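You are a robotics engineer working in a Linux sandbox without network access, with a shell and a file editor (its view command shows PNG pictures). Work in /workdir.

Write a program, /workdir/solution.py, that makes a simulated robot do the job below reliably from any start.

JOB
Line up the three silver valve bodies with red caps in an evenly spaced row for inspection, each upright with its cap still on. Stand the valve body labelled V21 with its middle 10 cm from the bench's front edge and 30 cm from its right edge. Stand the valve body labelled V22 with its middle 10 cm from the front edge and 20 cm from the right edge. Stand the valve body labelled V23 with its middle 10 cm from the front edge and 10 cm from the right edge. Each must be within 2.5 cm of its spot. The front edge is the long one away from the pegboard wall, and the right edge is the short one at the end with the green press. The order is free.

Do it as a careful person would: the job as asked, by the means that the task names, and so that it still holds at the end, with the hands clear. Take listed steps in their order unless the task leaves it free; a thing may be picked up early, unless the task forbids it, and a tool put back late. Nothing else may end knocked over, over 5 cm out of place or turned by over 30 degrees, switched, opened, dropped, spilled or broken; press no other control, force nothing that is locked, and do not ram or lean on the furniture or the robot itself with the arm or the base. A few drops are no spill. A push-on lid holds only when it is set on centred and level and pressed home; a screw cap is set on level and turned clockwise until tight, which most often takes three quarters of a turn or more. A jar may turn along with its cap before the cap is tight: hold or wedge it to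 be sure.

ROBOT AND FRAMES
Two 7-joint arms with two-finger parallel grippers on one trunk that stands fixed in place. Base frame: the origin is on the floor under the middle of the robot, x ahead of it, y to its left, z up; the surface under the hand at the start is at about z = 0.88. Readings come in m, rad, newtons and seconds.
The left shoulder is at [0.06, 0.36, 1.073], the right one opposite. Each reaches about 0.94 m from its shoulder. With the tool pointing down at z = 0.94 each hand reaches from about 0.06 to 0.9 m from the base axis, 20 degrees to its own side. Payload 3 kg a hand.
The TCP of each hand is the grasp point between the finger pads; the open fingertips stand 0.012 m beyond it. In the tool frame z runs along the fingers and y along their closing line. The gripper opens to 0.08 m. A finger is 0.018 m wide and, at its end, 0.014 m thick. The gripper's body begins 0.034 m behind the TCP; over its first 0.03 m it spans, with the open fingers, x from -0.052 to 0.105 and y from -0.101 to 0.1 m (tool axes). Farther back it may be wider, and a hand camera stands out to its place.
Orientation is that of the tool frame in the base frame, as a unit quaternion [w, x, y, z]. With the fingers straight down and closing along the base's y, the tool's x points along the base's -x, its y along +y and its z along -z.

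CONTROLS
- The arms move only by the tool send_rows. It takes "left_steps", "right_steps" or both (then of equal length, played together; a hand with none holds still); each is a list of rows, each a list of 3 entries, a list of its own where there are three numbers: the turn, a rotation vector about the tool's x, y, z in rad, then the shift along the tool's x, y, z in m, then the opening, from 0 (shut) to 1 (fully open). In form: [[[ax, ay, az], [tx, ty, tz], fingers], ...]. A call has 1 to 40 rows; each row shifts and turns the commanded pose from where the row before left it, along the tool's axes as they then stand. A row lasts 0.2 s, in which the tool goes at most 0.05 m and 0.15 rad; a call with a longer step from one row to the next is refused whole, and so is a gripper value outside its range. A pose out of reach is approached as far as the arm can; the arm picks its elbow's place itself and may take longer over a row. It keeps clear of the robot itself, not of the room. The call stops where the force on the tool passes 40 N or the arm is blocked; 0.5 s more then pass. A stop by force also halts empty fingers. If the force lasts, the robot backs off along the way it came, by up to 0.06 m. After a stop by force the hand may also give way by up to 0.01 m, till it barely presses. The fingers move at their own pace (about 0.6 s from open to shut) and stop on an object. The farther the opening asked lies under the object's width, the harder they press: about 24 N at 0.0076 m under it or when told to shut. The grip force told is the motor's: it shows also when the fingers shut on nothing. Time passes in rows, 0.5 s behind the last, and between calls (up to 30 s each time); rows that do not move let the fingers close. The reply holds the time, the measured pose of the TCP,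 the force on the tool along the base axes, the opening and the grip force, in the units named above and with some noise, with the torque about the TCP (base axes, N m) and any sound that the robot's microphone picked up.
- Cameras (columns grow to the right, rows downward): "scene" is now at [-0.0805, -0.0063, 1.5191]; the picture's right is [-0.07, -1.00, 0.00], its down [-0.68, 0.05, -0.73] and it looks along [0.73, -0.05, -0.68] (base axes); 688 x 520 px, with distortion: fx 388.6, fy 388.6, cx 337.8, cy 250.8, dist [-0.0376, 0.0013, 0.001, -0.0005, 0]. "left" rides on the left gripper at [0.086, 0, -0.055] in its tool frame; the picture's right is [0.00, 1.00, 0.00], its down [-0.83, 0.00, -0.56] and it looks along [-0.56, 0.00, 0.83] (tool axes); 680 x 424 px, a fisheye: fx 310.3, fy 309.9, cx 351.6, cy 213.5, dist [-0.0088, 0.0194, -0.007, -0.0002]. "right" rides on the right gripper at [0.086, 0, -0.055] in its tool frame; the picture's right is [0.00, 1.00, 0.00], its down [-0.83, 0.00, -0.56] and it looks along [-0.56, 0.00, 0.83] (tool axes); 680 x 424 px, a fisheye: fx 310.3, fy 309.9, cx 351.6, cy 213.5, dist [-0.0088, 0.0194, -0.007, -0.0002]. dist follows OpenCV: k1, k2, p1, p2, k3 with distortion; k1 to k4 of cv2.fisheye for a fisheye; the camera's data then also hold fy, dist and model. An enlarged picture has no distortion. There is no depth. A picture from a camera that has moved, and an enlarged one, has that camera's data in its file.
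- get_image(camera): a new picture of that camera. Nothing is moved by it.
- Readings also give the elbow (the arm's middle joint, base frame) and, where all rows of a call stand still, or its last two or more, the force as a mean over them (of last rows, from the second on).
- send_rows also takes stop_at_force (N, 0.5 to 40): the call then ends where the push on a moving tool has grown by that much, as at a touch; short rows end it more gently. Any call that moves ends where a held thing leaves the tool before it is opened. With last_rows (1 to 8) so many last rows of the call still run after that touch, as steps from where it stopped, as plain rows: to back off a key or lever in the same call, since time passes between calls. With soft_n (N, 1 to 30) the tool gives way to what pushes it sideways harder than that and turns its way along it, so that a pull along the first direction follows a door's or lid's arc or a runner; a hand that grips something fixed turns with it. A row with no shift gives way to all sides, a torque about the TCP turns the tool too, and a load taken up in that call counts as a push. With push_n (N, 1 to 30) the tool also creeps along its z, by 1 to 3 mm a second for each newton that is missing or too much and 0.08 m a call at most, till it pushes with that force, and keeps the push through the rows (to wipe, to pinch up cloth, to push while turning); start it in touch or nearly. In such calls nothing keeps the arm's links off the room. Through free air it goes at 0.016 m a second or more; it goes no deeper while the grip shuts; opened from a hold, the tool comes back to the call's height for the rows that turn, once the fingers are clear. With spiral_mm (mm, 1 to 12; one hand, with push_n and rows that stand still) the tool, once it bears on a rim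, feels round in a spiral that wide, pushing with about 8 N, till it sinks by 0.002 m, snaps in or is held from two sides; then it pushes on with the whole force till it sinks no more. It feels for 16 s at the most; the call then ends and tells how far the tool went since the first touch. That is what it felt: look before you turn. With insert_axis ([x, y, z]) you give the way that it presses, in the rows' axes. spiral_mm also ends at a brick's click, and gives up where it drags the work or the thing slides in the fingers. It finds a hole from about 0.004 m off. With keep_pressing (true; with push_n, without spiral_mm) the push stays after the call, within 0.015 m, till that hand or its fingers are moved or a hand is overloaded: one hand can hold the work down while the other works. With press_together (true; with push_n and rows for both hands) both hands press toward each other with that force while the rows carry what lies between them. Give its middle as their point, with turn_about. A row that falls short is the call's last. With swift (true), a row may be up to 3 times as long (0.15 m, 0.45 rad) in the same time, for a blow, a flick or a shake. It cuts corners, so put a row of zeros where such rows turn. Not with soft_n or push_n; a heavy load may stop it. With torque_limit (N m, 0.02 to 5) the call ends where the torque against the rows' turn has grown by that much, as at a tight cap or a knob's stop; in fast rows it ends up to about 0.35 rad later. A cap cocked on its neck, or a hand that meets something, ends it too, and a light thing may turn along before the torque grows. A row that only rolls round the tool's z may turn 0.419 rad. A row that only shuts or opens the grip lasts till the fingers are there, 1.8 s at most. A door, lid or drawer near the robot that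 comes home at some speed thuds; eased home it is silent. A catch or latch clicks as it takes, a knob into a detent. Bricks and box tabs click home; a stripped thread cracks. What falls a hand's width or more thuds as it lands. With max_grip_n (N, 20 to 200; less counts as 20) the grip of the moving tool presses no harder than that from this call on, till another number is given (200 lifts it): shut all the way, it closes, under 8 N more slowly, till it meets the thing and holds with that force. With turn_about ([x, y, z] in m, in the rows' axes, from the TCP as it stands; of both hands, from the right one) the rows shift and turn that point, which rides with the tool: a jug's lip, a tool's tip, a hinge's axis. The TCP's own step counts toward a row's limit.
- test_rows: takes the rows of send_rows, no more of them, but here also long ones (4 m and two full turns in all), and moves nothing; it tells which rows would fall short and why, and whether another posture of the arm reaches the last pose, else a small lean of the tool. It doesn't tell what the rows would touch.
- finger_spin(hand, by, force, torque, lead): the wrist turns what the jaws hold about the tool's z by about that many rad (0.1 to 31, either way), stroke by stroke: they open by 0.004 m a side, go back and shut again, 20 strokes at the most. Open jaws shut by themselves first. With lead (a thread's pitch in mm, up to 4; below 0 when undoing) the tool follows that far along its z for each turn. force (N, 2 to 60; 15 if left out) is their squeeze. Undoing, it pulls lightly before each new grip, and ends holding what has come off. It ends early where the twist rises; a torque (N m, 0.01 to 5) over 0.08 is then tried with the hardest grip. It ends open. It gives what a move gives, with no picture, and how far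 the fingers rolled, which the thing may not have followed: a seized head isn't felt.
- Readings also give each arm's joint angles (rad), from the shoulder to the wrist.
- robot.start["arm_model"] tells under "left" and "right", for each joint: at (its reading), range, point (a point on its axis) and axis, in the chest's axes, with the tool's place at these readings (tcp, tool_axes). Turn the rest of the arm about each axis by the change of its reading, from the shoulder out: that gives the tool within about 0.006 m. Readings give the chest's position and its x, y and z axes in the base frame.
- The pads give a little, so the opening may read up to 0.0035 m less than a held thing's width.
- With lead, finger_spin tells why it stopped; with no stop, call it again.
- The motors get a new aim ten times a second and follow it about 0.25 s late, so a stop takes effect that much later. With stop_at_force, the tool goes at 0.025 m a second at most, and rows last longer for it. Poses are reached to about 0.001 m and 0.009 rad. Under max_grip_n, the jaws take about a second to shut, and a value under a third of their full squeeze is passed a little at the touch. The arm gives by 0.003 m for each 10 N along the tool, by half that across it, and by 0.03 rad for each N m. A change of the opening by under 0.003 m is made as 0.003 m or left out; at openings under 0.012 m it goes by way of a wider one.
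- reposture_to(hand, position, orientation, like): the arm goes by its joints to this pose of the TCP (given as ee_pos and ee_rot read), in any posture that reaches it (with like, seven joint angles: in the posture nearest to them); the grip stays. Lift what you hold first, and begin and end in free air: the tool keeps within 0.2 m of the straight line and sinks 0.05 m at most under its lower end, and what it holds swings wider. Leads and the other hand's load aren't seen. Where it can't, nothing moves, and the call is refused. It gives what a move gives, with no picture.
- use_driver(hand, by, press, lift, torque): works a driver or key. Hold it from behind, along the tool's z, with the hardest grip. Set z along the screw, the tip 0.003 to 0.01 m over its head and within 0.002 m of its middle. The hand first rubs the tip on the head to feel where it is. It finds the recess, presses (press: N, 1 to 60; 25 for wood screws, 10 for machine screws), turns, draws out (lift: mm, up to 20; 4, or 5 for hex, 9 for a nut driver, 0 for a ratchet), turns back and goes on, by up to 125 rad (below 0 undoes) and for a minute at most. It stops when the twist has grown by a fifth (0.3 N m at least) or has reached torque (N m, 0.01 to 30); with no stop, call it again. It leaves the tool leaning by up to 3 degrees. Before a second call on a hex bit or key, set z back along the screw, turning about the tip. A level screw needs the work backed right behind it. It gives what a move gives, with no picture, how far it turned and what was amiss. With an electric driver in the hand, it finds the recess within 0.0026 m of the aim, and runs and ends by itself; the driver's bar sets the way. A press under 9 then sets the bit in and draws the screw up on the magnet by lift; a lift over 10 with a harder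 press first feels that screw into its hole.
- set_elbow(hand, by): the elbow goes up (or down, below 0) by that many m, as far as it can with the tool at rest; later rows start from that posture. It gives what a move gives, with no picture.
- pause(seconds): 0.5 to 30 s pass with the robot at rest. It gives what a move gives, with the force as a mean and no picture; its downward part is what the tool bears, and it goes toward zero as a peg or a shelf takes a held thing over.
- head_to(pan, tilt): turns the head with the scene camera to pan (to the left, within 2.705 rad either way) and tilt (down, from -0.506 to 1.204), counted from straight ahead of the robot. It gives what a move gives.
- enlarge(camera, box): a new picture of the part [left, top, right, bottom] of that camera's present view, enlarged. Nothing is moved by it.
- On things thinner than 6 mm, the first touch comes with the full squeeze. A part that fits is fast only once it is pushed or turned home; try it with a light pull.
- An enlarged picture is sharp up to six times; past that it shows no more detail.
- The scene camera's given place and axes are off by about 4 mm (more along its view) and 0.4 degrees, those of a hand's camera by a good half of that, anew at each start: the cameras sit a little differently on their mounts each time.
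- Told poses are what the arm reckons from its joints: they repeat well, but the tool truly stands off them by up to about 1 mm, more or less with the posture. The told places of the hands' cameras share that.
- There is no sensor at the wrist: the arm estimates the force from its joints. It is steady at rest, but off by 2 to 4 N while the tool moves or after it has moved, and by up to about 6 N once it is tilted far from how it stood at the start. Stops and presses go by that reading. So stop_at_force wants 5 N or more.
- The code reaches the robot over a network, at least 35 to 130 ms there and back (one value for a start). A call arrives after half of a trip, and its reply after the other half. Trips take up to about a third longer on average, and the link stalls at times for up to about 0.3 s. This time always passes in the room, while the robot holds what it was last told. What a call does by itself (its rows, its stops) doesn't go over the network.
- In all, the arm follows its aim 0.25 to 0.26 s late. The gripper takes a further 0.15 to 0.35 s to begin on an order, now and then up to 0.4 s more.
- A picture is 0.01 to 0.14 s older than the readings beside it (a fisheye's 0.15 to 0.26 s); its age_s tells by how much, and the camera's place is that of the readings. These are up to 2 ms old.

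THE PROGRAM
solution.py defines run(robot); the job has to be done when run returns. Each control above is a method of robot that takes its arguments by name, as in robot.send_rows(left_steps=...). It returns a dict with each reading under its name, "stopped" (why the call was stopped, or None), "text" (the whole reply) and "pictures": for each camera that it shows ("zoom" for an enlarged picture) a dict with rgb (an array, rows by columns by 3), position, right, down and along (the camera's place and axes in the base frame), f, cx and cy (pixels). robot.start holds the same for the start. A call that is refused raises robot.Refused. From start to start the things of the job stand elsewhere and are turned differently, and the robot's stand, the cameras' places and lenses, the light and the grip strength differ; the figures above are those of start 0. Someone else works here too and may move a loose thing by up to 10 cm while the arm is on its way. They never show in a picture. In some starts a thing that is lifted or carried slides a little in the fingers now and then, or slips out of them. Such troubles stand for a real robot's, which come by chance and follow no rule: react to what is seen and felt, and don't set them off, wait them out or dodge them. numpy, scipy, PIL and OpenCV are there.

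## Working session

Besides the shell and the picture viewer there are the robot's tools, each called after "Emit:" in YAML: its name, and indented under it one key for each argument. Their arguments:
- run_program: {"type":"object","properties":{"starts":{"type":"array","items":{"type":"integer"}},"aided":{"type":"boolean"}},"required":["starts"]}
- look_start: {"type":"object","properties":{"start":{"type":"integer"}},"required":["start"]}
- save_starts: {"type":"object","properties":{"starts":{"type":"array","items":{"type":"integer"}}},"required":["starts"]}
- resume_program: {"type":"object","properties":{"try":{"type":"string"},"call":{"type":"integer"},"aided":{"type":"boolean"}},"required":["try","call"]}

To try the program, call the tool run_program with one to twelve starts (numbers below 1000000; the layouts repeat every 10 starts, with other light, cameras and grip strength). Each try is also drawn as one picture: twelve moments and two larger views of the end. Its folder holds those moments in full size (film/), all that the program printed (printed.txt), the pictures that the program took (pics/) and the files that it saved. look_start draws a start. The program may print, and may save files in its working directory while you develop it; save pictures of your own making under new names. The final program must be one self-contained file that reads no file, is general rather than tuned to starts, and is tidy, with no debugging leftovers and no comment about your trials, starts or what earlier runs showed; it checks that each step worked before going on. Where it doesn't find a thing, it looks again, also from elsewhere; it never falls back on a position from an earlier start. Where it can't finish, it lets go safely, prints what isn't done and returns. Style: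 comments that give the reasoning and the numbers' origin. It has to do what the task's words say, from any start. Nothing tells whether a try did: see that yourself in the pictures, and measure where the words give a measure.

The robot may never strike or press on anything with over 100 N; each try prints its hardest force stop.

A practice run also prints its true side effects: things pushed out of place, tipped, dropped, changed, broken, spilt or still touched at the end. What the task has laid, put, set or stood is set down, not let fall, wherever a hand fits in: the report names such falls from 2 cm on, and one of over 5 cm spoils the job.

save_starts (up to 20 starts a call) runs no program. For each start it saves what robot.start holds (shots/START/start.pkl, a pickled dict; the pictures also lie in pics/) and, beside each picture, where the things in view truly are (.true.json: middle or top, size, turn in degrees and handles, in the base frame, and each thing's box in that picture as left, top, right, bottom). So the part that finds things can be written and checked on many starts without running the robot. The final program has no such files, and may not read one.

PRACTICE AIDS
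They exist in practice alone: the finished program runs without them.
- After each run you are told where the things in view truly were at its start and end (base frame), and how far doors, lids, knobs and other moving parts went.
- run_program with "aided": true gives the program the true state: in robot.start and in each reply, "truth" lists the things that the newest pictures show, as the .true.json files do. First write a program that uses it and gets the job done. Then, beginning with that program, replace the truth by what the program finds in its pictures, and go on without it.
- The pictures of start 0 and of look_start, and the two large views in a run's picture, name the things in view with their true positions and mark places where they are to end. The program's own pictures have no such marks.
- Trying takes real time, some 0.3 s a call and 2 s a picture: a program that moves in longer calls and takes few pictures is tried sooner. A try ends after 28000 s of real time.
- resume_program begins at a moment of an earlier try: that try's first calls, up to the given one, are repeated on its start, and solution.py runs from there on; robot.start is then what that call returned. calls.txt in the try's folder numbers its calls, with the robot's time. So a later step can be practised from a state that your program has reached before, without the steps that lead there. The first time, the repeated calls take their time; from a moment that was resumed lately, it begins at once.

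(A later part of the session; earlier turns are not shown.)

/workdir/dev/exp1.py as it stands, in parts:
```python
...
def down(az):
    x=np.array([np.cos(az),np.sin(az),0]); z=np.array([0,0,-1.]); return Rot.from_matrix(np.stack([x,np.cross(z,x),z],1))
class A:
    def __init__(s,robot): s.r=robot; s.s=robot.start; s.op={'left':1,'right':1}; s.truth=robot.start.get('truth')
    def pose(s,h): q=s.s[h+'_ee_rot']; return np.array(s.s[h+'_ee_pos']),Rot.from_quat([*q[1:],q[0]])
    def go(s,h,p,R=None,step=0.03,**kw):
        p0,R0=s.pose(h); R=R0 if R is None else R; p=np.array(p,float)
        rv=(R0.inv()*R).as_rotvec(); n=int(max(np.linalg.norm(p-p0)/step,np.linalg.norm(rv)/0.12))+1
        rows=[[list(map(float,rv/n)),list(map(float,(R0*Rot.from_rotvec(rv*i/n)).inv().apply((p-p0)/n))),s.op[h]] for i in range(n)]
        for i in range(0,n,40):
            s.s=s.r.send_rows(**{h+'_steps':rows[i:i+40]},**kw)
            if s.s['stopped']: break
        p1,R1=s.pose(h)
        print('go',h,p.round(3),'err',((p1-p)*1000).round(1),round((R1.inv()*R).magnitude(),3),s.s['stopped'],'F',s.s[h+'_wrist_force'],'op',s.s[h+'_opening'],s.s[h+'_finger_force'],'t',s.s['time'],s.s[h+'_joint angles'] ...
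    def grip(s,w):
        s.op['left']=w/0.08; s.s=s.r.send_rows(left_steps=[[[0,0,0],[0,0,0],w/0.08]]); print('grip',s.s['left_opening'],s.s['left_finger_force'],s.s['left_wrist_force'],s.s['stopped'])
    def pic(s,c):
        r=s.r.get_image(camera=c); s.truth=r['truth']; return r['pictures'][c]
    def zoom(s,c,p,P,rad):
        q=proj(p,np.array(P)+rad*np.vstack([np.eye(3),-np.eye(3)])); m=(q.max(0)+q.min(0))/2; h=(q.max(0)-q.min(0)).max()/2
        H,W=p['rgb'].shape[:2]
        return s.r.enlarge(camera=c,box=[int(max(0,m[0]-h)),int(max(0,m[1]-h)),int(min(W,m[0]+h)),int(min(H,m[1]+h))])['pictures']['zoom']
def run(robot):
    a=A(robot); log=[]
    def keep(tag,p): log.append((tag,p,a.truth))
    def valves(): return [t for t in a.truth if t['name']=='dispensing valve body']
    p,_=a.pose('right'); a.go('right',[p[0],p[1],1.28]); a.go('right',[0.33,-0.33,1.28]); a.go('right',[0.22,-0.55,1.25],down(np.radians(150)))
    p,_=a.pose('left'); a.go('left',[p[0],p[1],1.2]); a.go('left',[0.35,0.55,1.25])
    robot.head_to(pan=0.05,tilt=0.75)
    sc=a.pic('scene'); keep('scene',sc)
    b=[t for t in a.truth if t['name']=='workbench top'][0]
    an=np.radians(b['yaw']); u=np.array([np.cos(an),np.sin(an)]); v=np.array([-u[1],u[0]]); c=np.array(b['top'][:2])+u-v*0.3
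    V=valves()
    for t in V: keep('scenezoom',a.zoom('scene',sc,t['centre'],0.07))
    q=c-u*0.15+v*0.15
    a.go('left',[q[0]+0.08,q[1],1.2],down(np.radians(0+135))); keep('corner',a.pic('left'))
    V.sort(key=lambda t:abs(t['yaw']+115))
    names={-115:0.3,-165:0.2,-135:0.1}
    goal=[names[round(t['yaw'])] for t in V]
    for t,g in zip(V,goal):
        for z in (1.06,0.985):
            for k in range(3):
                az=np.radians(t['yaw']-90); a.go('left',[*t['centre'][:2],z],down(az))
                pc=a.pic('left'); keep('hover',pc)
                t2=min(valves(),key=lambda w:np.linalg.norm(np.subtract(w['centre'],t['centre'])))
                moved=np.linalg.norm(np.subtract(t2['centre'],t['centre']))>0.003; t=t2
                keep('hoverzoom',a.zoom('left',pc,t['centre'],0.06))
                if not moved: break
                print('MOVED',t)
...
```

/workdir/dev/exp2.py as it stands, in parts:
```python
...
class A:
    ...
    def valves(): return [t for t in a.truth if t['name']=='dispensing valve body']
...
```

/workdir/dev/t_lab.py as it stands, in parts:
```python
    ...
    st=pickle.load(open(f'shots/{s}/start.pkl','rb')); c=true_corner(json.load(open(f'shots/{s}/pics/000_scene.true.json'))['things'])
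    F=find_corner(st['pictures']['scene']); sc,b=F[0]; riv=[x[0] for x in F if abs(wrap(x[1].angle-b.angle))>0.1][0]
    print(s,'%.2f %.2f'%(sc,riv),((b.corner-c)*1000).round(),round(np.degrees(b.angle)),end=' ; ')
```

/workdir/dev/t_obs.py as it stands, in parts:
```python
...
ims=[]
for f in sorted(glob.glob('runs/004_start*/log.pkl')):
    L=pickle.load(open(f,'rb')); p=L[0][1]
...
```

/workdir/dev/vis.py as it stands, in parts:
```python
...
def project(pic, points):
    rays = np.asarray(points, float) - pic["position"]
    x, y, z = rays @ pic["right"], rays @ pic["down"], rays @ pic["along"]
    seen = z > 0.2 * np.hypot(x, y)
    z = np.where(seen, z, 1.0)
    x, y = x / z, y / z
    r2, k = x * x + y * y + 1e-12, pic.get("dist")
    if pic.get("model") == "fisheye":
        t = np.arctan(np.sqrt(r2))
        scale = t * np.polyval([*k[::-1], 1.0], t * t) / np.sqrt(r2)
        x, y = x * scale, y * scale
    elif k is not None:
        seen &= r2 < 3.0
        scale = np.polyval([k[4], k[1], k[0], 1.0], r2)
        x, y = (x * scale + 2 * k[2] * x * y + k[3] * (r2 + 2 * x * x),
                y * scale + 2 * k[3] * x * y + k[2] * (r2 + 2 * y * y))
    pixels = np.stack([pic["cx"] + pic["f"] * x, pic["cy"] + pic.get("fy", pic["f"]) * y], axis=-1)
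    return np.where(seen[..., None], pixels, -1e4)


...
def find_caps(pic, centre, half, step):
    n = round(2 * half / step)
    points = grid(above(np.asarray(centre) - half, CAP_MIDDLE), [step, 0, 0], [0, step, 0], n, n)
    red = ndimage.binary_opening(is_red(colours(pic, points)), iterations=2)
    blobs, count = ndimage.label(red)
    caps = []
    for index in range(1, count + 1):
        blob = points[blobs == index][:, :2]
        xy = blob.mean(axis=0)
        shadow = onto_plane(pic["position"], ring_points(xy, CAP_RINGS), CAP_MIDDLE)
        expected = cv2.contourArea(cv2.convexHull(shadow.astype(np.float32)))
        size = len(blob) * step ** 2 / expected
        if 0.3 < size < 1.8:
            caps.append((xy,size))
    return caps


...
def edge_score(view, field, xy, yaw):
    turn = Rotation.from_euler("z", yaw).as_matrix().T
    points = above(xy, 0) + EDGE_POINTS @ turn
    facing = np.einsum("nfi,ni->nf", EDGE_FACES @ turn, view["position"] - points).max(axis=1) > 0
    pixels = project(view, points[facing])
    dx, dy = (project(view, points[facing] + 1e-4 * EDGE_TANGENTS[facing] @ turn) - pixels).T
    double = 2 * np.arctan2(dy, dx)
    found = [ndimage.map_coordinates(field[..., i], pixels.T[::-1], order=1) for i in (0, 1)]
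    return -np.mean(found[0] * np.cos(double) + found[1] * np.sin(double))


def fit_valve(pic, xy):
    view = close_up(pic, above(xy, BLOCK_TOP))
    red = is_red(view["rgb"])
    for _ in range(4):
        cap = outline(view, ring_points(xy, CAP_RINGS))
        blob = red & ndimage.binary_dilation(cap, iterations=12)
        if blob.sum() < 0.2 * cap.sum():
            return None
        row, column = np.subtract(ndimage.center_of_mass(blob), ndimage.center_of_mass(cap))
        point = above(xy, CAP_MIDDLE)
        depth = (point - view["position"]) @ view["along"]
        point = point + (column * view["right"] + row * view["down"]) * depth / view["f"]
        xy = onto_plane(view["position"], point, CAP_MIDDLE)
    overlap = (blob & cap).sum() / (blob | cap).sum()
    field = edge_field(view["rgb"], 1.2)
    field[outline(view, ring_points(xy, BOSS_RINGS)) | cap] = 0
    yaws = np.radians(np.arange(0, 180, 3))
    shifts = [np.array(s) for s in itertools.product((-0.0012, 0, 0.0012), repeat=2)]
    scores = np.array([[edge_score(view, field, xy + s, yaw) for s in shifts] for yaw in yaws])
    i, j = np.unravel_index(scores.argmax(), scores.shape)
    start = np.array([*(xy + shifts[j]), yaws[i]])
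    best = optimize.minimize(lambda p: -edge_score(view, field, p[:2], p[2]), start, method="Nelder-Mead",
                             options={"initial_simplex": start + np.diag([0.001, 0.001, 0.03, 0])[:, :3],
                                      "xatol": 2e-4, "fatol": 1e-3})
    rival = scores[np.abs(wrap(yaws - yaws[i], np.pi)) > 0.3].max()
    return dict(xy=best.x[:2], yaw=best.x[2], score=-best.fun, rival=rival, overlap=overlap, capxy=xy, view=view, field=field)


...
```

View /workdir/dev/a.png

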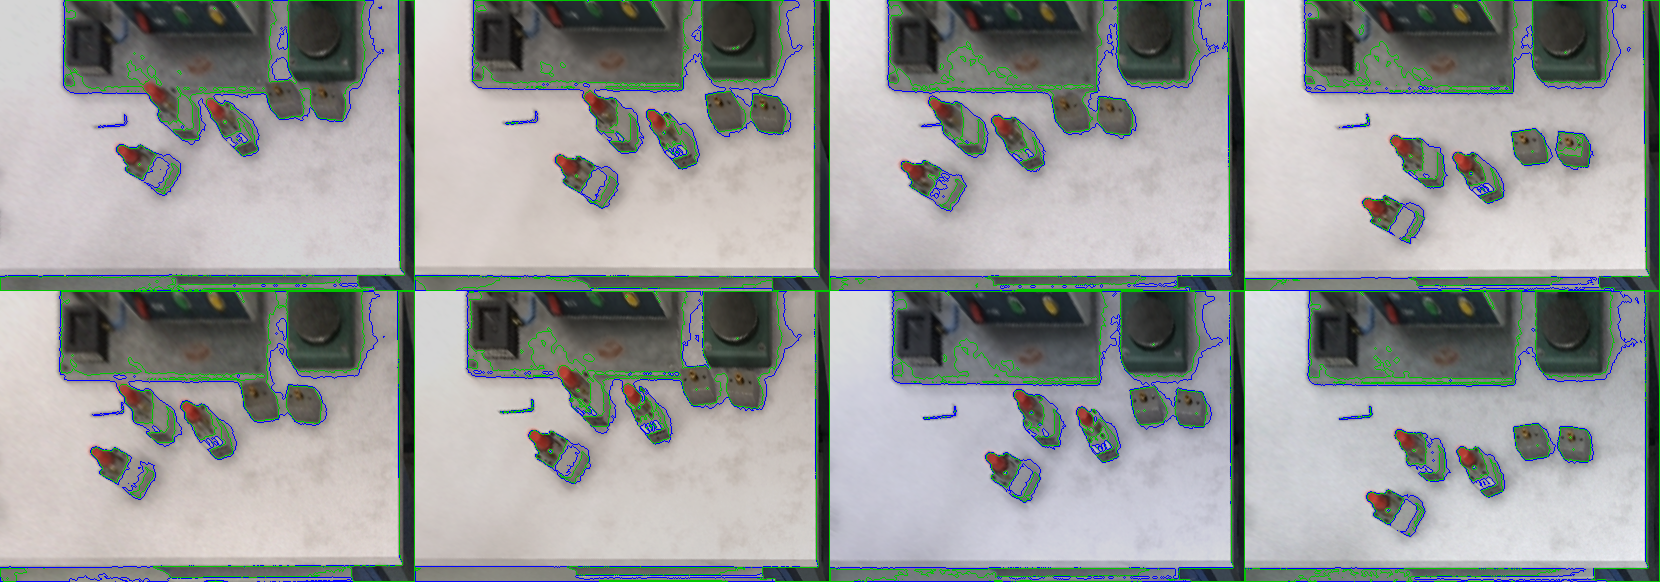

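```bash
cd /workdir; python3 - <<'E'
s=open('dev/exp1.py').read()
head=s[:s.index('def run(robot)')].replace("print('go',","if s.loud: print('go',").replace("class A:","class A:\n    loud=False")
run='''def run(robot):
    a=A(robot)
    p,_=a.pose('right'); a.go('right',[p[0],p[1],1.28]); a.go('right',[0.33,-0.33,1.28]); a.go('right',[0.22,-0.55,1.25],down(np.radians(150)))
    t=[t for t in a.truth if t['name']=='dispensing valve body' and t['yaw']==-115][0]
    a.go('left',[*t['centre'][:2],1.06],down(np.radians(155)))
    p0,R0=a.pose('left'); out=[]
    for z in (1.05,0.926):
      for pitch in (0,-0.15,-0.3):
        for d in np.arange(0.76,0.9,0.01):
            p=np.array([0.06+d*np.cos(0.4),0.36-d*np.sin(0.4),z]); R=down(np.radians(135))*Rot.from_rotvec([0,pitch,0])
            r=robot.test_rows(left_steps=[[(R0.inv()*R).as_rotvec().tolist(),R0.inv().apply(p-p0).tolist(),1]])
            if 'short' in r['text'] and 'row 1' in r['text']: out.append((z,pitch,round(float(d),2))); break
    a.op['left']=0.062/0.08
    a.go('left',[*t['centre'][:2],0.93]); 
    a.go('left',[*t['centre'][:2],0.905],step=0.001,stop_at_force=5); z=a.s['left_ee_pos'][2]; f=a.s['left_wrist_force']; st=a.s['stopped']
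    a.pic('left')
    a.go('left',[*t['centre'][:2],1.06])
    print(out,r['text']); print(z,f,st)
'''
open('solution.py','w').write(head+run)
E
```

```text
(no output)
```

Emit:
run_program:
  starts: [0]
  aided: true

```text
start 0: the program ran to its end; ended at 19 s after 56 calls; force stops 0; side effects: none; picture: runs/005_start0/film.png
truly, at the start (base frame, m): dispensing valve body middle [0.618, 0.011, 0.916], turned -115.0 degrees; workbench top top [1.188, 0.438, 0.88], turned -135.0 degrees; dispensing valve body middle [0.675, 0.181, 0.916], turned -165.0 degrees; dispensing valve body middle [0.717, 0.068, 0.916], turned -135.0 degrees; press ram middle [0.619, -0.272, 1.043], slid to 0.0 (shut 0.0, open 0.026); press lever middle [0.621, -0.352, 1.164], turned to -0.0 degrees (shut 0.0, open 105.0); dust cap middle [0.675, 0.18, 0.948], turned -165.0 degrees; bronze bush middle [0.537, -0.156, 0.912], slid to 0.0 (shut 0.0, open 0.01); stem guide block middle [0.537, -0.156, 0.895], turned -141.0 degrees; bronze bush middle [0.601, -0.099, 0.912], slid to 0.0 (shut 0.0, open 0.01); stem guide block middle [0.601, -0.099, 0.895], turned -127.0 degrees; vent button middle [0.754, -0.159, 0.932], slid to -0.0 (shut 0.0, open 0.003); dust cap middle [0.619, 0.011, 0.948], turned -115.0 degrees; dust cap middle [0.718, 0.067, 0.948], turned -135.0 degrees; test button middle [0.799, -0.113, 0.932], slid to -0.0 (shut 0.0, open 0.003); pressure regulator knob middle [0.881, -0.106, 1.094], turned to 0.0 degrees (shut 0.0, open 270.0)
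truly, at the end (base frame, m): dispensing valve body middle [0.618, 0.011, 0.916], turned -115.0 degrees; workbench top top [1.188, 0.438, 0.88], turned -135.0 degrees; dispensing valve body middle [0.675, 0.181, 0.916], turned -165.0 degrees; dispensing valve body middle [0.717, 0.068, 0.916], turned -135.0 degrees; dust cap middle [0.619, 0.011, 0.948], turned -115.0 degrees; dust cap middle [0.718, 0.067, 0.948], turned -135.0 degrees; bronze bush middle [0.601, -0.099, 0.912], slid to 0.0 (shut 0.0, open 0.01); stem guide block middle [0.601, -0.099, 0.895], turned -127.0 degrees; dust cap middle [0.675, 0.18, 0.948], turned -165.0 degrees; bronze bush middle [0.537, -0.156, 0.912], slid to 0.0 (shut 0.0, open 0.01); stem guide block middle [0.537, -0.156, 0.895], turned -141.0 degrees; vent button middle [0.754, -0.159, 0.932], slid to -0.0 (shut 0.0, open 0.003); test button middle [0.799, -0.113, 0.932], slid to -0.0 (shut 0.0, open 0.003); tester power switch middle [0.849, -0.054, 0.928], turned to -25.0 degrees (shut -25.0, open 25.0); press ram middle [0.619, -0.272, 1.043], slid to 0.0 (shut 0.0, open 0.026); pressure regulator knob middle [0.881, -0.106, 1.094], turned to 0.0 degrees (shut 0.0, open 270.0)
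truly, parts that move: press ram slides from 0 (shut) to 26 (open) mm: 0 at the start, 0 to 0 on the way, 0 at the end; press lever turns from 0 (shut) to 105 (open) degrees: -0 at the start, -0 to -0 on the way, -0 at the end; bronze bush slides from 0 (shut) to 10 (open) mm: 0 at the start, 0 to 0 on the way, 0 at the end; vent button slides from 0 (shut) to 3 (open) mm: -0 at the start, -0 to -0 on the way, -0 at the end; test button slides from 0 (shut) to 3 (open) mm: -0 at the start, -0 to -0 on the way, -0 at the end; pressure regulator knob turns from 0 (shut) to 270 (open) degrees: 0 at the start, 0 to 0 on the way, 0 at the end; tester power switch turns from -25 (shut) to 25 (open) degrees: -25 at the start, -25 to -25 on the way, -25 at the end; top tool cabinet drawer slides from 0 (shut) to 475 (open) mm: 0 at the start, 0 to 0 on the way, 0 at the end
[(1.05, 0, 0.79), (1.05, -0.15, 0.82), (1.05, -0.3, 0.85), (0.926, 0, 0.81), (0.926, -0.15, 0.84), (0.926, -0.3, 0.87)] left hand would fall short: row 1 (row 1: the arm is stretched; short by 0.015 m and 0.017 rad; no clear posture reaches the last pose from here; it does with the tool turned by [-0.017, -0.506, 0.105] rad about the base axes)
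0.9233 [0.0, 1.3, 2.1] stopped in row 10 (left hand): the force on the tool changed by as much as was asked; the commanded pose now lies on the row's line, as far along as the tool got
```

```bash
cd /workdir; cat > solution.py <<'E'
"""Stand the valve bodies V21, V22 and V23 in a row along the bench's front edge.

The right arm is put out of the way and the left one does the work. The scene camera gives the
overview: where the valves stand, which is which, and what else lies on the bench. The hand
camera, nearer and better placed, measures the bench's corner and each valve just before it is
gripped. One valve is moved per round and each round begins with a fresh look, so a valve that
has slipped or has been moved by someone is simply found again.

Units are metres and radians, in the base frame unless said otherwise.
"""
import itertools
from dataclasses import dataclass, replace

import cv2
import numpy as np
from scipy import ndimage, optimize, sparse
from scipy.sparse.csgraph import dijkstra
from scipy.spatial.transform import Rotation

# The job: each valve's spot as (from the right edge, from the front edge).
SPOTS = {"V21": (0.30, 0.10), "V22": (0.20, 0.10), "V23": (0.10, 0.10)}
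ON_SPOT = 0.010  # of the 25 mm allowed; the rest is kept for the cameras' errors
MAX_ROUNDS = 16  # three are needed; the others are for slips and moved things

# The given height of the bench. All "heights" below count from it.
BENCH_Z = 0.88
UP = np.array([0.0, 0.0, 1.0])

# A valve's shape, triangulated from close pictures: a block with the label on one short face and
# four screws on top, a round boss, and the cap. Rings are (radius, height).
HALF_LENGTH, HALF_WIDTH, BLOCK_TOP = 0.030, 0.019, 0.045
SCREW_PLACE, SCREW_HEIGHT, SCREW_RADIUS = (0.0235, 0.0125), 0.048, 0.003
BOSS_RINGS = [(0.018, BLOCK_TOP), (0.018, 0.059)]
CAP_RINGS = [(0.0115, 0.060), (0.0115, 0.062), (0.0100, 0.076)]
CAP_MIDDLE, CAP_TOP, LABEL_HEIGHT = 0.068, 0.076, 0.0345

# The label's letters as pen strokes, in mm from the middle of each letter's foot.
GLYPHS = {
    "V": [(-3.1, 8.2), (0, 0.5), (3.1, 8.2)],
    "1": [(-2, 6.5), (0.5, 8.1), (0.5, 0.7), (-2.1, 0.7), (3.2, 0.7)],
    "2": [(-2.1, 6.6), (-1.4, 7.7), (0, 8.1), (1.5, 7.6), (2.1, 6.3), (1.4, 4.9), (-1.3, 2.5),
          (-2.3, 0.7), (2.4, 0.7)],
    "3": [(-2.1, 6.7), (-1.3, 7.8), (0, 8.1), (1.5, 7.6), (2, 6.4), (1.3, 4.9), (-0.3, 4.5),
          (1.5, 4), (2.3, 2.5), (1.6, 1.1), (0, 0.6), (-1.5, 1.1), (-2.3, 2.1)],
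}
LETTER_MIDDLES = (-7.35, 0.0, 6.9)

# The robot, as given.
SHOULDER = np.array([0.06, 0.36])
HAND_CAMERA = np.array([0.086, 0.0, -0.055])
MAX_OPENING = 0.08

# The gripper's body begins 34 mm behind the TCP; this leaves it 4 mm over the cap, with the pads
# on the top 11 mm of the block.
GRIP_HEIGHT = CAP_TOP - 0.034 + 0.004
HOVER_HEIGHT = 0.17  # the hand camera sees a valve's whole top and its label from here
CLEAR_HEIGHT = 0.11  # the fingertips are 2 cm over the caps
# A valve is carried clear of flat things, with room to slide a little in the fingers, but no
# higher than needed: should it fall and topple (17 mm more), it still drops less than 5 cm.
LOW_LIFT = 0.030
HIGH_LIFT = CAP_TOP + 0.015  # over the other valves, only where there is no way round
TOUCH, BUMP = 6.0, 9.0  # N; the force reading wanders by up to 4 N while the arm moves

SAME_VALVE = 0.03  # sightings nearer than this are of one valve: two can't stand within 38 mm


class Stuck(Exception):
    """The job can't be taken any further."""


# ---------------------------------------------------------------------------------------------
# Geometry and pictures

def heading(angle):
    return np.array([np.cos(angle), np.sin(angle)])


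def wrap(angle, period=2 * np.pi):
    return (angle + period / 2) % period - period / 2


def gap(a, b):
    return np.linalg.norm(np.subtract(a, b), axis=-1)


def above(xy, height):
    """The points at this height over the given places on the bench."""
    xy = np.asarray(xy, float)
    return np.concatenate([xy, np.full(xy.shape[:-1] + (1,), BENCH_Z + height)], axis=-1)


def grid(origin, row_step, column_step, rows, columns):
    row, column = np.indices((rows, columns))[..., None]
    return origin + row * np.asarray(row_step) + column * np.asarray(column_step)


def project(pic, points):
    """Pixels of the points through the picture's own lens; far outside it for those not in view."""
    rays = np.asarray(points, float) - pic["position"]
    x, y, z = rays @ pic["right"], rays @ pic["down"], rays @ pic["along"]
    in_view = z > 0.2 * np.hypot(x, y)
    z = np.where(in_view, z, 1.0)
    x, y = x / z, y / z
    r2, k = x * x + y * y + 1e-12, pic.get("dist")
    if pic.get("model") == "fisheye":
        angle = np.arctan(np.sqrt(r2))
        scale = angle * np.polyval([*k[::-1], 1.0], angle ** 2) / np.sqrt(r2)
        x, y = x * scale, y * scale
    elif k is not None:
        in_view &= r2 < 3.0  # farther out the polynomial may fold back into the picture
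        scale = np.polyval([k[4], k[1], k[0], 1.0], r2)
        x, y = (x * scale + 2 * k[2] * x * y + k[3] * (r2 + 2 * x * x),
                y * scale + 2 * k[3] * x * y + k[2] * (r2 + 2 * y * y))
    pixels = np.stack([pic["cx"] + pic["f"] * x, pic["cy"] + pic.get("fy", pic["f"]) * y], axis=-1)
    return np.where(in_view[..., None], pixels, -1e4)


def colours(pic, points):
    """The picture's colours at a grid of points; black outside the picture."""
    pixels = project(pic, points).astype(np.float32)
    return cv2.remap(pic["rgb"], pixels[..., 0], pixels[..., 1], cv2.INTER_LINEAR).astype(np.float32)


def seen_at_height(pic, points, height):
    """The places where the camera's rays through the points pass the given height."""
    rays = points - pic["position"]
    return (pic["position"] + rays * (BENCH_Z + height - pic["position"][2]) / rays[..., 2:])[..., :2]


def outline(pic, points):
    """A mask of what the convex body through these points covers in the picture."""
    hull = cv2.convexHull(np.round(project(pic, points) * 16).astype(np.int32))
    return cv2.fillConvexPoly(np.zeros(pic["rgb"].shape[:2], np.uint8), hull, 1, shift=4) > 0


def close_up(pic, centre):
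    """The 15 cm round a point, free of distortion and at 0.5 mm a pixel, whichever the camera."""
    n, step = 150, 0.0005
    distance = gap(centre, pic["position"])
    along = (centre - pic["position"]) / distance
    right = np.cross(pic["down"], along)
    right /= np.linalg.norm(right)
    down = np.cross(along, right)
    points = grid(centre - n * step * (right + down), step * down, step * right, 2 * n + 1, 2 * n + 1)
    return {"position": pic["position"], "right": right, "down": down, "along": along,
            "f": distance / step, "cx": n, "cy": n, "rgb": colours(pic, points)}


# ---------------------------------------------------------------------------------------------
# Finding valves

@dataclass(eq=False)
class Valve:
    xy: np.ndarray
    yaw: float  # of its long axis, either way along it
    name: str = None
    by_hand: bool = False  # measured by the hand camera

    def distance(self, points):
        """From places on the bench to the block's outline."""
        axes = np.array([heading(self.yaw), heading(self.yaw + np.pi / 2)])
        beyond = np.abs((points - self.xy) @ axes.T) - [HALF_LENGTH, HALF_WIDTH]
        return np.linalg.norm(np.maximum(beyond, 0), axis=-1)

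    def corners(self, margin):
        """Of the block, made larger by a margin."""
        length = (HALF_LENGTH + margin) * heading(self.yaw)
        width = (HALF_WIDTH + margin) * heading(self.yaw + np.pi / 2)
        return np.array([above(self.xy + i * length + j * width, height)
                         for i, j, height in itertools.product((-1, 1), (-1, 1), (0, BLOCK_TOP))])


def nearest(valves, xy):
    """The valve that stands at this place, if any."""
    near = [valve for valve in valves if gap(valve.xy, xy) < SAME_VALVE]
    return min(near, key=lambda valve: gap(valve.xy, xy), default=None)


def ring_points(xy, rings):
    circle = heading(np.linspace(0, 2 * np.pi, 24, endpoint=False)).T
    return np.vstack([above(xy + radius * circle, height) for radius, height in rings])


def is_red(rgb):
    """By ratios, which hold in any light; the last one tells red from orange, rust and bronze."""
    r, g, b = np.moveaxis(rgb, -1, 0)
    return (r > 45) & (r > 1.55 * g) & (r > 1.55 * b) & (g - b < 0.25 * (r - b))


def find_caps(pic, bench):
    """Places of the red blobs on the bench that are about as large as a cap would look there."""
    step = 0.0015
    places = bench.cells(step)
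    red = ndimage.binary_opening(is_red(colours(pic, above(places, CAP_MIDDLE))), iterations=2)
    blobs, count = ndimage.label(red)
    caps = []
    for index in range(1, count + 1):
        blob = places[blobs == index]
        xy = blob.mean(axis=0)
        shadow = seen_at_height(pic, ring_points(xy, CAP_RINGS), CAP_MIDDLE).astype(np.float32)
        if 0.4 < len(blob) * step ** 2 / cv2.contourArea(cv2.convexHull(shadow)) < 2.0:
            caps.append(xy)
    return caps


def model_edges():
    """Points on a valve's edges and screw heads, their directions, and the faces that meet there."""
    samples = []
    corners = np.array([[1, -1], [1, 1], [-1, 1], [-1, -1]])
    sides = [(1, 0, 0), (0, 1, 0), (-1, 0, 0), (0, -1, 0)]
    for i, side in enumerate(sides):
        a, b = corners[[i, (i + 1) % 4]] * [HALF_LENGTH, HALF_WIDTH]
        for start, end, faces in (((*a, BLOCK_TOP), (*b, BLOCK_TOP), (UP, UP)),
                                  ((*a, 0), (*b, 0), (side, side)),
                                  ((*a, 0), (*a, BLOCK_TOP), (side, sides[i - 1]))):
            direction = np.subtract(end, start) / gap(end, start)
            samples += [(start + t * direction, direction, faces)
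                        for t in np.arange(0.002, gap(end, start) - 0.001, 0.0015)]
        samples += [((*(corners[i] * SCREW_PLACE + SCREW_RADIUS * heading(angle)), SCREW_HEIGHT),
                     (*heading(angle + np.pi / 2), 0), (UP, UP))
                    for angle in np.linspace(0, 2 * np.pi, 14, endpoint=False)]
    return [np.array(column, float) for column in zip(*samples)]


EDGE_POINTS, EDGE_DIRECTIONS, EDGE_FACES = model_edges()


def edge_field(view, xy):
    """Each pixel's edge direction as a doubled angle, of length 1 where it stands out from noise.

    Polished metal may look lighter or darker than the bench, so an edge's sign and strength
    tell little. The boss and the cap hide part of the block and are left out.
    """
    smooth = cv2.GaussianBlur(np.log(view["rgb"] + 10), (0, 0), 1.2)
    gx, gy = cv2.Sobel(smooth, -1, 1, 0), cv2.Sobel(smooth, -1, 0, 1)
    gxx, gyy, gxy = (gx * gx).sum(axis=-1), (gy * gy).sum(axis=-1), (gx * gy).sum(axis=-1)
    noise = 6 * np.median((gxx + gyy)[view["rgb"].any(axis=-1)]) + 1e-6
    field = np.dstack([gxx - gyy, 2 * gxy]) / (gxx + gyy + noise)[..., None]
    field = cv2.GaussianBlur(field, (0, 0), 1.2)
    field[outline(view, ring_points(xy, BOSS_RINGS)) | outline(view, ring_points(xy, CAP_RINGS))] = 0
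    return field


def edge_score(view, field, pose):
    """How well a block at (x, y, yaw) lies on the picture's edges: 0 by chance, about 0.5 if true."""
    turn = Rotation.from_euler("z", pose[2]).as_matrix().T
    points = above(pose[:2], 0) + EDGE_POINTS @ turn
    facing = np.einsum("nfi,ni->nf", EDGE_FACES @ turn, view["position"] - points).max(axis=1) > 0
    pixels = project(view, points[facing])
    dx, dy = (project(view, points[facing] + 1e-4 * EDGE_DIRECTIONS[facing] @ turn) - pixels).T
    doubled = 2 * np.arctan2(dy, dx)
    cos, sin = (ndimage.map_coordinates(field[..., i], pixels.T[::-1], order=1) for i in (0, 1))
    return -np.mean(cos * np.cos(doubled) + sin * np.sin(doubled))


def fit_block(view, xy, yaws, shifts):
    """The block that fits best near xy, or None where that is under half as good as a true one."""
    field = edge_field(view, xy)
    start = max((np.array([xy[0] + dx, xy[1] + dy, yaw])
                 for dx, dy, yaw in itertools.product(shifts, shifts, yaws)),
                key=lambda pose: edge_score(view, field, pose))
    simplex = start + np.vstack([np.zeros(3), np.diag([0.001, 0.001, 0.03])])
    best = optimize.minimize(lambda pose: -edge_score(view, field, pose), start, method="Nelder-Mead",
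                             options={"initial_simplex": simplex, "xatol": 2e-4, "fatol": 1e-3})
    return Valve(best.x[:2], best.x[2]) if -best.fun > 0.25 else None


def fit_valve(pic, xy):
    """The upright valve, cap on, that a red blob near xy belongs to; None if it is something else."""
    view = close_up(pic, above(xy, BLOCK_TOP))
    red = is_red(view["rgb"])
    redness = view["rgb"] @ [1, -0.5, -0.5]
    for _ in range(4):  # slide the model's cap onto the blob
        cap = outline(view, ring_points(xy, CAP_RINGS))
        blob = red & ndimage.binary_dilation(cap, iterations=12)
        if blob.sum() <= 0.2 * cap.sum():
            return None
        blob &= redness > 0.45 * np.median(redness[blob])  # not its dim mirror image in the boss
        row, column = np.subtract(ndimage.center_of_mass(blob), ndimage.center_of_mass(cap))
        middle = above(xy, CAP_MIDDLE)
        pixel = (middle - view["position"]) @ view["along"] / view["f"]
        xy = seen_at_height(view, middle + pixel * (column * view["right"] + row * view["down"]), CAP_MIDDLE)
    if (blob & cap).sum() < 0.65 * (blob | cap).sum():
        return None
    return fit_block(view, xy, np.radians(np.arange(0, 180, 3)), (-0.0012, 0, 0.0012))


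def lettering(name):
    """The name as it is printed, at 0.2 mm a pixel (drawn four times as fine, with a 1.5 mm pen)."""
    image = np.full((200, 500), 255, np.uint8)
    for letter, middle in zip(name, LETTER_MIDDLES):
        stroke = [(250 + 20 * (middle + x), 186 - 20 * y) for x, y in GLYPHS[letter]]
        cv2.polylines(image, [np.round(stroke).astype(np.int32)], False, 0, 30)
    image = cv2.resize(image, (125, 50), interpolation=cv2.INTER_AREA)
    return cv2.GaussianBlur(image.astype(np.float32), (0, 0), 1.5)


def read_label(pic, valve):
    """The name on the short face that the camera sees; None if it is blank or in any doubt."""
    facing = max((valve.yaw, valve.yaw + np.pi), key=lambda a: heading(a) @ (pic["position"][:2] - valve.xy))
    normal, across = np.append(heading(facing), 0), np.append(heading(facing + np.pi / 2), 0)
    middle = above(valve.xy, LABEL_HEIGHT) + HALF_LENGTH * normal
    if (pic["position"] - middle) @ normal < 0.15 * gap(pic["position"], middle):
        return None
    words = {name: lettering(name) for name in SPOTS}
    matches = {name: (-1.0, -1.0) for name in SPOTS}  # of the whole name, and of its last digit
    # Seen at a slant, a small error of the yaw slopes and stretches the lettering.
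    for slope, stretch in itertools.product(np.linspace(-0.12, 0.12, 7), np.linspace(0.88, 1.12, 7)):
        line = stretch * across + slope * UP
        face = colours(pic, grid(middle + 0.010 * UP - 0.018 * line, -2e-4 * UP, 2e-4 * line, 100, 180))
        face = cv2.GaussianBlur(face.mean(axis=-1), (0, 0), 1)
        for name, word in words.items():
            _, whole, _, (x, y) = cv2.minMaxLoc(cv2.matchTemplate(face, word, cv2.TM_CCOEFF_NORMED))
            digit = cv2.matchTemplate(face[y:y + 50, x + 80:x + 120], word[:, 80:120], cv2.TM_CCOEFF_NORMED)
            matches[name] = max(matches[name], (whole, digit.item()))
    best, second = sorted(SPOTS, key=lambda name: -matches[name][1])[:2]
    # Print matches its own name by over 0.9, a wrong digit by 0.2 less, and bare metal by 0.3.
    sure = min(matches[best]) > 0.8 and matches[best][1] > matches[second][1] + 0.1
    return best if sure else None


# ---------------------------------------------------------------------------------------------
# Finding the bench

@dataclass
class Bench:
    corner: np.ndarray  # where the front edge meets the right edge
    angle: float  # of the front edge, from the corner to the left

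    def point(self, from_right, from_front):
        return (self.corner + np.multiply.outer(from_right, heading(self.angle))
                + np.multiply.outer(from_front, heading(self.angle - np.pi / 2)))

    def measure(self, xy):
        """A place as (from the right edge, from the front edge)."""
        return (xy - self.corner) @ np.array([heading(self.angle), heading(self.angle - np.pi / 2)]).T

    def cells(self, step):
        """A grid over the part of the top that the arm can reach."""
        return self.point(*np.meshgrid(np.arange(0, 0.95, step), np.arange(0, 0.55, step), indexing="ij"))

    @property
    def front(self):
        """The direction in which the front edge faces."""
        return self.angle + np.pi / 2


def has_press(pic, bench):
    """Whether something green, of a press's size, stands along what is taken for the right edge."""
    r, g, b = np.moveaxis(colours(pic, above(bench.cells(0.005)[:60], 0)), -1, 0)
    return ((g > 1.25 * r) & (g > b)).sum() * 0.005 ** 2 > 0.003


def find_corner(pic):
    """The bench's front right corner to about 2 cm, or None.

    In a plan view it is where a long edge (1 m of it is tried) and a short one (0.55 m) meet at a
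    right angle, both lighter on the inside, with the green press along the short one.
    """
    step, n, middle = 0.005, 480, np.array([0.6, 0.0])
    plan = colours(pic, above(grid(middle - step * n / 2, [step, 0], [0, step], n, n), 0))
    light = cv2.GaussianBlur(np.log(plan.mean(axis=-1) + 10), (0, 0), 1)
    slope = np.dstack(np.gradient(light)) * ndimage.binary_erosion(plan.any(axis=-1), iterations=4)[..., None]
    slope /= np.linalg.norm(slope, axis=-1, keepdims=True) + 0.02
    candidates = []
    for angle in np.radians(np.arange(360)):
        left, back = heading(angle), heading(angle - np.pi / 2)
        axes = np.array([[back[1], left[1]], [back[0], left[0]]])
        warp = np.column_stack([axes, n / 2 - axes @ [n / 2, n / 2]])
        turned = cv2.warpAffine(slope, warp, (n, n), flags=cv2.INTER_LINEAR | cv2.WARP_INVERSE_MAP)
        backward, leftward = turned @ back, turned @ left
        long_edge, short_edge = (
            cv2.blur(across - abs(along), size, anchor=(0, 0), borderType=cv2.BORDER_CONSTANT)
            for across, along, size in ((backward, leftward, (1, 200)), (leftward, backward, (110, 1))))
        _, score, _, (column, row) = cv2.minMaxLoc(np.minimum(long_edge, short_edge))
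        candidates.append((score, Bench(middle + step * ((row - n / 2) * left + (column - n / 2) * back), angle)))
    # A clean edge scores 0.8; clutter that happens to line up, less than half of that.
    candidates.sort(key=lambda candidate: -candidate[0])
    return next((bench for score, bench in candidates if score > 0.45 and has_press(pic, bench)), None)


def fit_edge(strip, along, across):
    """The straight edge in a strip of colours, as (how clear it is, 0 to 1; offset; slope)."""
    change = ndimage.gaussian_filter(np.log(strip + 10), (0.7, 2.5, 0), order=(0, 1, 0))
    lightness = change.mean(axis=-1, keepdims=True)
    # The floor can be as light as the top, but is of another tint.
    strength = np.abs(lightness[..., 0]) + 2 * gap(change, lightness)
    strength /= strength + 4 * np.median(strength) + 1e-6
    columns, rows = np.indices((len(across), len(along)))
    lines = []
    for slope in np.arange(-0.06, 0.06, 0.002):
        line = [rows, columns + slope * along / (across[1] - across[0])]
        votes = ndimage.map_coordinates(strength, line, order=1).mean(axis=1)
        lines.append((votes.max(), across[votes.argmax()], slope))
    return max(lines)


def refine_corner(pic, bench):
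    """The corner from a picture taken over the top, where its side faces are hidden; or None."""
    across = np.arange(-0.05, 0.05, 0.0005)
    long, short = np.arange(0.03, 0.50, 0.005), np.arange(0.03, 0.28, 0.005)
    front_strip = colours(pic, above(bench.point(*np.broadcast_arrays(long[:, None], across)), 0))
    right_strip = colours(pic, above(bench.point(*np.broadcast_arrays(across, short[:, None])), 0))
    front_votes, front_offset, front_slope = fit_edge(front_strip, long, across)
    right_votes, right_offset, right_slope = fit_edge(right_strip, short, across)
    if min(front_votes, right_votes) < 0.5 or abs(front_slope + right_slope) > np.radians(2):
        return None
    return Bench(bench.point(right_offset, front_offset), bench.angle - front_slope)


# ---------------------------------------------------------------------------------------------
# Planning a carry

class BenchMap:
    """How far each place on the bench is from its edges and from things other than the valves."""

    STEP = 0.005
    NEEDED = 0.045  # round a carried valve's middle: 36 mm to its corners, 40 mm to the fingers' backs
    WANTED = 0.075  # with a margin for the scene camera's error

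    def __init__(self, bench, scene, valves, shift):
        """The valves are as the scene picture shows them; shift takes its places to the true ones."""
        self.bench, self.cells = bench, bench.cells(self.STEP)
        points = above(self.cells - shift, 0)
        # Things show at under 0.6 of the bare top's lightness, stains and soft shadows at over 0.75.
        light = colours(scene, points).min(axis=-1)
        taken = light < 0.67 * np.median(light[:120, :50])
        for valve in valves:
            body = np.vstack([valve.corners(0.012), ring_points(valve.xy, [(0.02, CAP_TOP)])])
            hidden = outline(scene, body).astype(np.uint8)
            taken &= colours({**scene, "rgb": hidden}, points) == 0
        taken = ndimage.binary_opening(taken, np.ones((2, 2)))  # what is thinner is flat too
        taken[[0, -1]] = taken[:, [0, -1]] = True
        self.free = ndimage.distance_transform_edt(~taken) * self.STEP

    def cell(self, xy):
        index = np.round(self.bench.measure(xy) / self.STEP).astype(int)
        return tuple(np.clip(index, 0, np.subtract(self.free.shape, 1)))

    def room(self, others):
        return np.min([self.free] + [valve.distance(self.cells) for valve in others], axis=0)

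    def landing(self, name):
        """The valve's spot; if something crowds it, the roomiest place within 15 mm of it."""
        spot = self.bench.point(*SPOTS[name])
        if self.free[self.cell(spot)] >= self.NEEDED:
            return spot
        near = gap(self.cells, spot) <= 0.015
        return self.cells[near][self.free[near].argmax()]

    def can_land(self, xy, others):
        """Another valve also has to leave room for the fingers to open."""
        return (self.free[self.cell(xy)] >= np.hypot(HALF_LENGTH, HALF_WIDTH)
                and all(valve.distance(xy) > 0.055 for valve in others))

    def parking(self, valve, others):
        """The nearest roomy place that is out of the row's way."""
        spots = self.bench.point(*np.array(list(SPOTS.values())).T)
        off_row = gap(self.cells[:, :, None], spots).min(axis=-1) > 0.10
        places = self.cells[off_row & (self.room(others) > 0.06) & (gap(self.cells, SHOULDER) < REACH)]
        return places[gap(places, valve.xy).argmin()] if len(places) else None

    def route(self, start, goal, others):
        """A short way that keeps its distance: (corner points, lift, cost)."""
        room = self.room(others)
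        toll = (1 + 20 * (np.maximum(self.WANTED - room, 0) / (self.WANTED - self.NEEDED)) ** 2).ravel()
        index = np.arange(room.size).reshape(room.shape)
        pairs = [(index[:-1], index[1:]), (index[:, :-1], index[:, 1:]),
                 (index[:-1, :-1], index[1:, 1:]), (index[:-1, 1:], index[1:, :-1])]
        a, b = (np.concatenate([pair[end].ravel() for pair in pairs]) for end in (0, 1))
        places = self.cells.reshape(-1, 2)
        graph = sparse.coo_matrix((gap(places[a], places[b]) * (toll[a] + toll[b]) / 2, (a, b)), (room.size,) * 2)
        costs, onward = dijkstra(graph, directed=False, indices=index[self.cell(goal)], return_predecessors=True)
        way = [index[self.cell(start)]]
        while onward[way[-1]] >= 0:
            way.append(onward[way[-1]])
        # Near its two ends the way is as tight as it happens to be.
        between = (gap(places[way], start) > 0.03) & (gap(places[way], goal) > 0.03)
        lift = HIGH_LIFT if (room.ravel()[way][between] < self.NEEDED).any() else LOW_LIFT
        corners = cv2.approxPolyDP(places[way].astype(np.float32), self.STEP, False)[1:-1, 0]
        return np.vstack([start, corners, goal]), lift, costs[way[0]]


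# ---------------------------------------------------------------------------------------------
# Moving

# Pointing straight down, the hand gets 0.785 m from the shoulder at hover height (the links'
# lengths); each radian of pitch outward adds the 0.2 m from the wrist to the TCP.
REACH, REACH_PER_PITCH, MAX_PITCH = 0.775, 0.2, 0.35


def tool_rotation(azimuth, pitch):
    """Fingers down with the camera toward the azimuth, then pitched to point toward that side."""
    return Rotation.from_euler("ZXY", [azimuth, np.pi, pitch])


def pitch_to_reach(xy, azimuth):
    """The least pitch that reaches a place. A pitch keeps the pads upright; a roll would not."""
    short = gap(xy, SHOULDER) - REACH
    if short <= 0:
        return 0.0
    outward = heading(azimuth) @ (xy - SHOULDER) / gap(xy, SHOULDER)
    return np.copysign(min(short / (REACH_PER_PITCH * abs(outward) + 1e-6), MAX_PITCH), outward)


def within_wrist_range(azimuth):
    """The same azimuth in the span that the last joint's limits leave, -40 to 280 degrees or so."""
    middle = np.radians(110)
    return middle + wrap(azimuth - middle)


class Arm:
    def __init__(self, robot, side):
        self.robot, self.side, self.reading = robot, side, robot.start
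        self.asked_opening = MAX_OPENING
        self.azimuth, self.pitch = self.angles()

    @property
    def position(self):
        return np.array(self.reading[self.side + "_ee_pos"])

    @property
    def rotation(self):
        return Rotation.from_quat(np.roll(self.reading[self.side + "_ee_rot"], -1))

    @property
    def opening(self):
        return self.reading[self.side + "_opening"]

    def angles(self):
        azimuth, _, pitch = self.rotation.as_euler("ZXY")
        fingers, closing = self.rotation.apply([UP, [0, 1, 0]])
        azimuth = within_wrist_range(np.arctan2(closing[0], -closing[1]))
        return azimuth, np.arcsin(fingers[:2] @ heading(azimuth))

    def send(self, steps, **options):
        """Plays (turn, shift) steps, 40 to a call; False as soon as a call is stopped."""
        rows = [[list(map(float, turn)), list(map(float, shift)), self.asked_opening / MAX_OPENING]
                for turn, shift in steps]
        for first in range(0, len(rows), 40):
            self.reading = self.robot.send_rows(**{self.side + "_steps": rows[first:first + 40]}, **options)
            if self.reading["stopped"]:
                return False
        return True

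    def move(self, position, azimuth=None, pitch=None, step=0.03, stop_at=None):
        """Goes straight to a pose, `step` a row, turning on the way; True if it got there."""
        here, rotation = self.position, self.rotation
        start = np.array(self.angles())
        end = np.array([self.azimuth if azimuth is None else within_wrist_range(azimuth),
                        self.pitch if pitch is None else pitch])
        options = {}
        if stop_at:  # such moves go 5 mm in a row's time at most
            options["stop_at_force"], step = stop_at, min(step, 0.005)
        count = int(max(gap(position, here) / step, gap(end, start) / min(0.12, 10 * step))) + 1
        steps = []
        for share in np.arange(1, count + 1) / count:
            after = tool_rotation(*(start + share * (end - start)))
            steps.append(((rotation.inv() * after).as_rotvec(), rotation.inv().apply((position - here) / count)))
            rotation = after
        arrived = (self.send(steps, **options) and gap(self.position, position) < 0.006
                   and (rotation.inv() * self.rotation).magnitude() < 0.04)
        self.azimuth, self.pitch = end if arrived else self.angles()
        return arrived

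    def set_height(self, height, **options):
        return self.move(above(self.position[:2], height), **options)

    def set_opening(self, width):
        self.asked_opening = width
        return self.send([(np.zeros(3), np.zeros(3))])

    def leave_start(self):
        """The hand may begin close to the press: it feels its way up, and then up and back."""
        self.move(self.position + [0, 0, 0.07], stop_at=BUMP)
        self.move(np.array([self.position[0] - 0.1, self.position[1], 1.28]), stop_at=BUMP)

    def park(self):
        """Beside its own shoulder, out of the other arm's way and of the scene camera's view."""
        if self.side == "right":
            way = [([0.33, -0.33, 1.28], np.pi), ([0.22, -0.55, 1.25], np.radians(150))]
        else:
            way = [([0.35, 0.55, 1.25], np.pi)]
        for position, azimuth in way:
            self.move(np.array(position), azimuth, 0.0, step=0.04)


# ---------------------------------------------------------------------------------------------
# The job

class Job:
    # Pan and tilt: the bench ahead in the middle of the picture, then to either side of that.
    HEAD_POSES = [(0.05, 0.75), (0.45, 0.7), (-0.35, 0.7), (0.05, 1.0)]

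    def __init__(self, robot):
        self.robot, self.arm = robot, Arm(robot, "left")
        self.bench = self.map = None
        self.valves = []
        self.shift = np.zeros(2)  # from the scene camera's places to the hand camera's
        self.holding = False

    # Looking

    def picture(self, camera):
        if camera != "scene":
            self.robot.pause(seconds=0.5)  # a hand's picture is up to 0.26 s older than its pose
        return self.robot.get_image(camera=camera)["pictures"][camera]

    def read_valve(self, camera, pic, xy):
        """The valve near xy from an enlarged picture, with its name if the label can be read."""
        pixels = project(pic, above(xy, 0.04) + 0.07 * np.vstack([np.eye(3), -np.eye(3)]))
        half = np.ptp(pixels, axis=0).max() / 2
        corners = project(pic, above(xy, 0.04)) + np.array([[-half], [half]])
        box = np.clip(corners, 0, pic["rgb"].shape[1::-1]).astype(int).ravel().tolist()
        zoom = self.robot.enlarge(camera=camera, box=box)["pictures"]["zoom"]
        valve = fit_valve(zoom, xy)
        return valve and replace(valve, name=read_label(zoom, valve))

    def remember(self, valve):
        """Keeps what the hand camera has measured, in place of any earlier sighting of it."""
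        old = nearest(self.valves, valve.xy)
        valve = replace(valve, by_hand=True, name=valve.name or (old and old.name))
        self.valves = [replace(other, name=None) if other.name == valve.name else other
                       for other in self.valves if other is not old] + [valve]
        return valve

    def view_from_above(self, from_right, from_front):
        """A picture straight down from 0.32 m, which spans the whole row and the edges by it."""
        pitch = np.radians(30)  # takes up most of the camera's own slant
        camera = above(self.bench.point(from_right, from_front), 0.32)
        position = camera - tool_rotation(self.bench.front, pitch).apply(HAND_CAMERA)
        self.arm.move(position, self.bench.front, pitch, step=0.04)
        return self.picture("left")

    def valves_in(self, pic):
        found = (fit_valve(pic, xy) for xy in find_caps(pic, self.bench))
        return [valve for valve in found if valve]

    def find_bench(self):
        for pan, tilt in self.HEAD_POSES:
            self.robot.head_to(pan=pan, tilt=tilt)
            self.bench = find_corner(self.picture("scene"))
            if self.bench:
                break
        else:
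            raise Stuck("the bench's corner was not found")
        for place in ((0.20, 0.08), (0.15, 0.12), (0.26, 0.06)):
            pic = self.view_from_above(*place)
            bench = refine_corner(pic, self.bench)
            if bench:
                self.bench = bench
                for valve in self.valves_in(pic):
                    self.remember(valve)
                return
        raise Stuck("the bench's edges could not be measured")

    def survey(self):
        """Finds the valves and maps the bench anew, with the arm out of the picture."""
        self.arm.park()
        scene = self.picture("scene")
        seen = (self.read_valve("scene", scene, xy) for xy in find_caps(scene, self.bench))
        seen = [valve for valve in seen if valve]

        # The scene camera is off by up to 2 cm; valves that the hand has measured tell by how much.
        measured = [valve for valve in self.valves if valve.by_hand]
        pairs = [(valve, nearest(measured, valve.xy + self.shift)) for valve in seen]
        errors = [known.xy - valve.xy for valve, known in pairs if known]
        if errors:
            self.shift = np.median(errors, axis=0)
        self.map = BenchMap(self.bench, scene, seen, self.shift)

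        earlier, self.valves = self.valves, []
        read_now = {valve.name for valve in seen}
        for valve, known in pairs:
            old = known or nearest(earlier, valve.xy + self.shift)
            name = valve.name or (old.name if old and old.name not in read_now else None)
            self.valves.append(replace(known or replace(valve, xy=valve.xy + self.shift), name=name))

        for from_right in (0.2, 0.45, 0.7):  # whatever is missing is sought from above
            if len(self.valves) < len(SPOTS):
                for valve in self.valves_in(self.view_from_above(from_right, 0.16)):
                    self.remember(replace(valve, name=getattr(nearest(earlier, valve.xy), "name", None)))
        self.name_valves()

    def examine(self, xy, azimuth, height=HOVER_HEIGHT):
        """Hovers over a place and measures the valve there: (it or None, whether any is elsewhere)."""
        self.arm.move(above(xy, height), azimuth, pitch_to_reach(xy, azimuth), step=0.04)
        pic = self.picture("left")
        found = self.valves_in(pic)
        moved = [valve for valve in found if not nearest(self.valves, valve.xy)]
        for valve in moved:
            self.remember(valve)
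        valve = nearest(found, xy)
        return valve and self.remember(self.read_valve("left", pic, valve.xy) or valve), bool(moved)

    def name_valves(self):
        """Reads the labels that the scene camera can't see; the last name goes by elimination."""
        def unused():
            return [name for name in SPOTS if all(valve.name != name for valve in self.valves)]

        def by_elimination():
            return len(self.valves) == len(SPOTS) and len(unused()) == 1

        for valve in [valve for valve in self.valves if not valve.name]:
            near_end = self.toward_front(valve.yaw)
            for azimuth in (near_end, near_end + np.pi):
                if valve and not valve.name and not by_elimination():
                    azimuth = np.clip(within_wrist_range(azimuth), np.radians(-35), np.radians(250))
                    # Higher than usual, as the camera may swing out over the tester (0.2 m tall).
                    valve, _ = self.examine(valve.xy, azimuth, HOVER_HEIGHT + 0.04)
        if by_elimination():
            next(valve for valve in self.valves if not valve.name).name = unused()[0]

    # Deciding

    def toward_front(self, axis):
        """Of the two ways along an axis, the one that leads toward the front edge."""
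        return self.bench.front + wrap(axis - self.bench.front, np.pi)

    def others(self, valve):
        return [other for other in self.valves if other is not valve]

    def misplaced(self):
        return [valve for valve in self.valves
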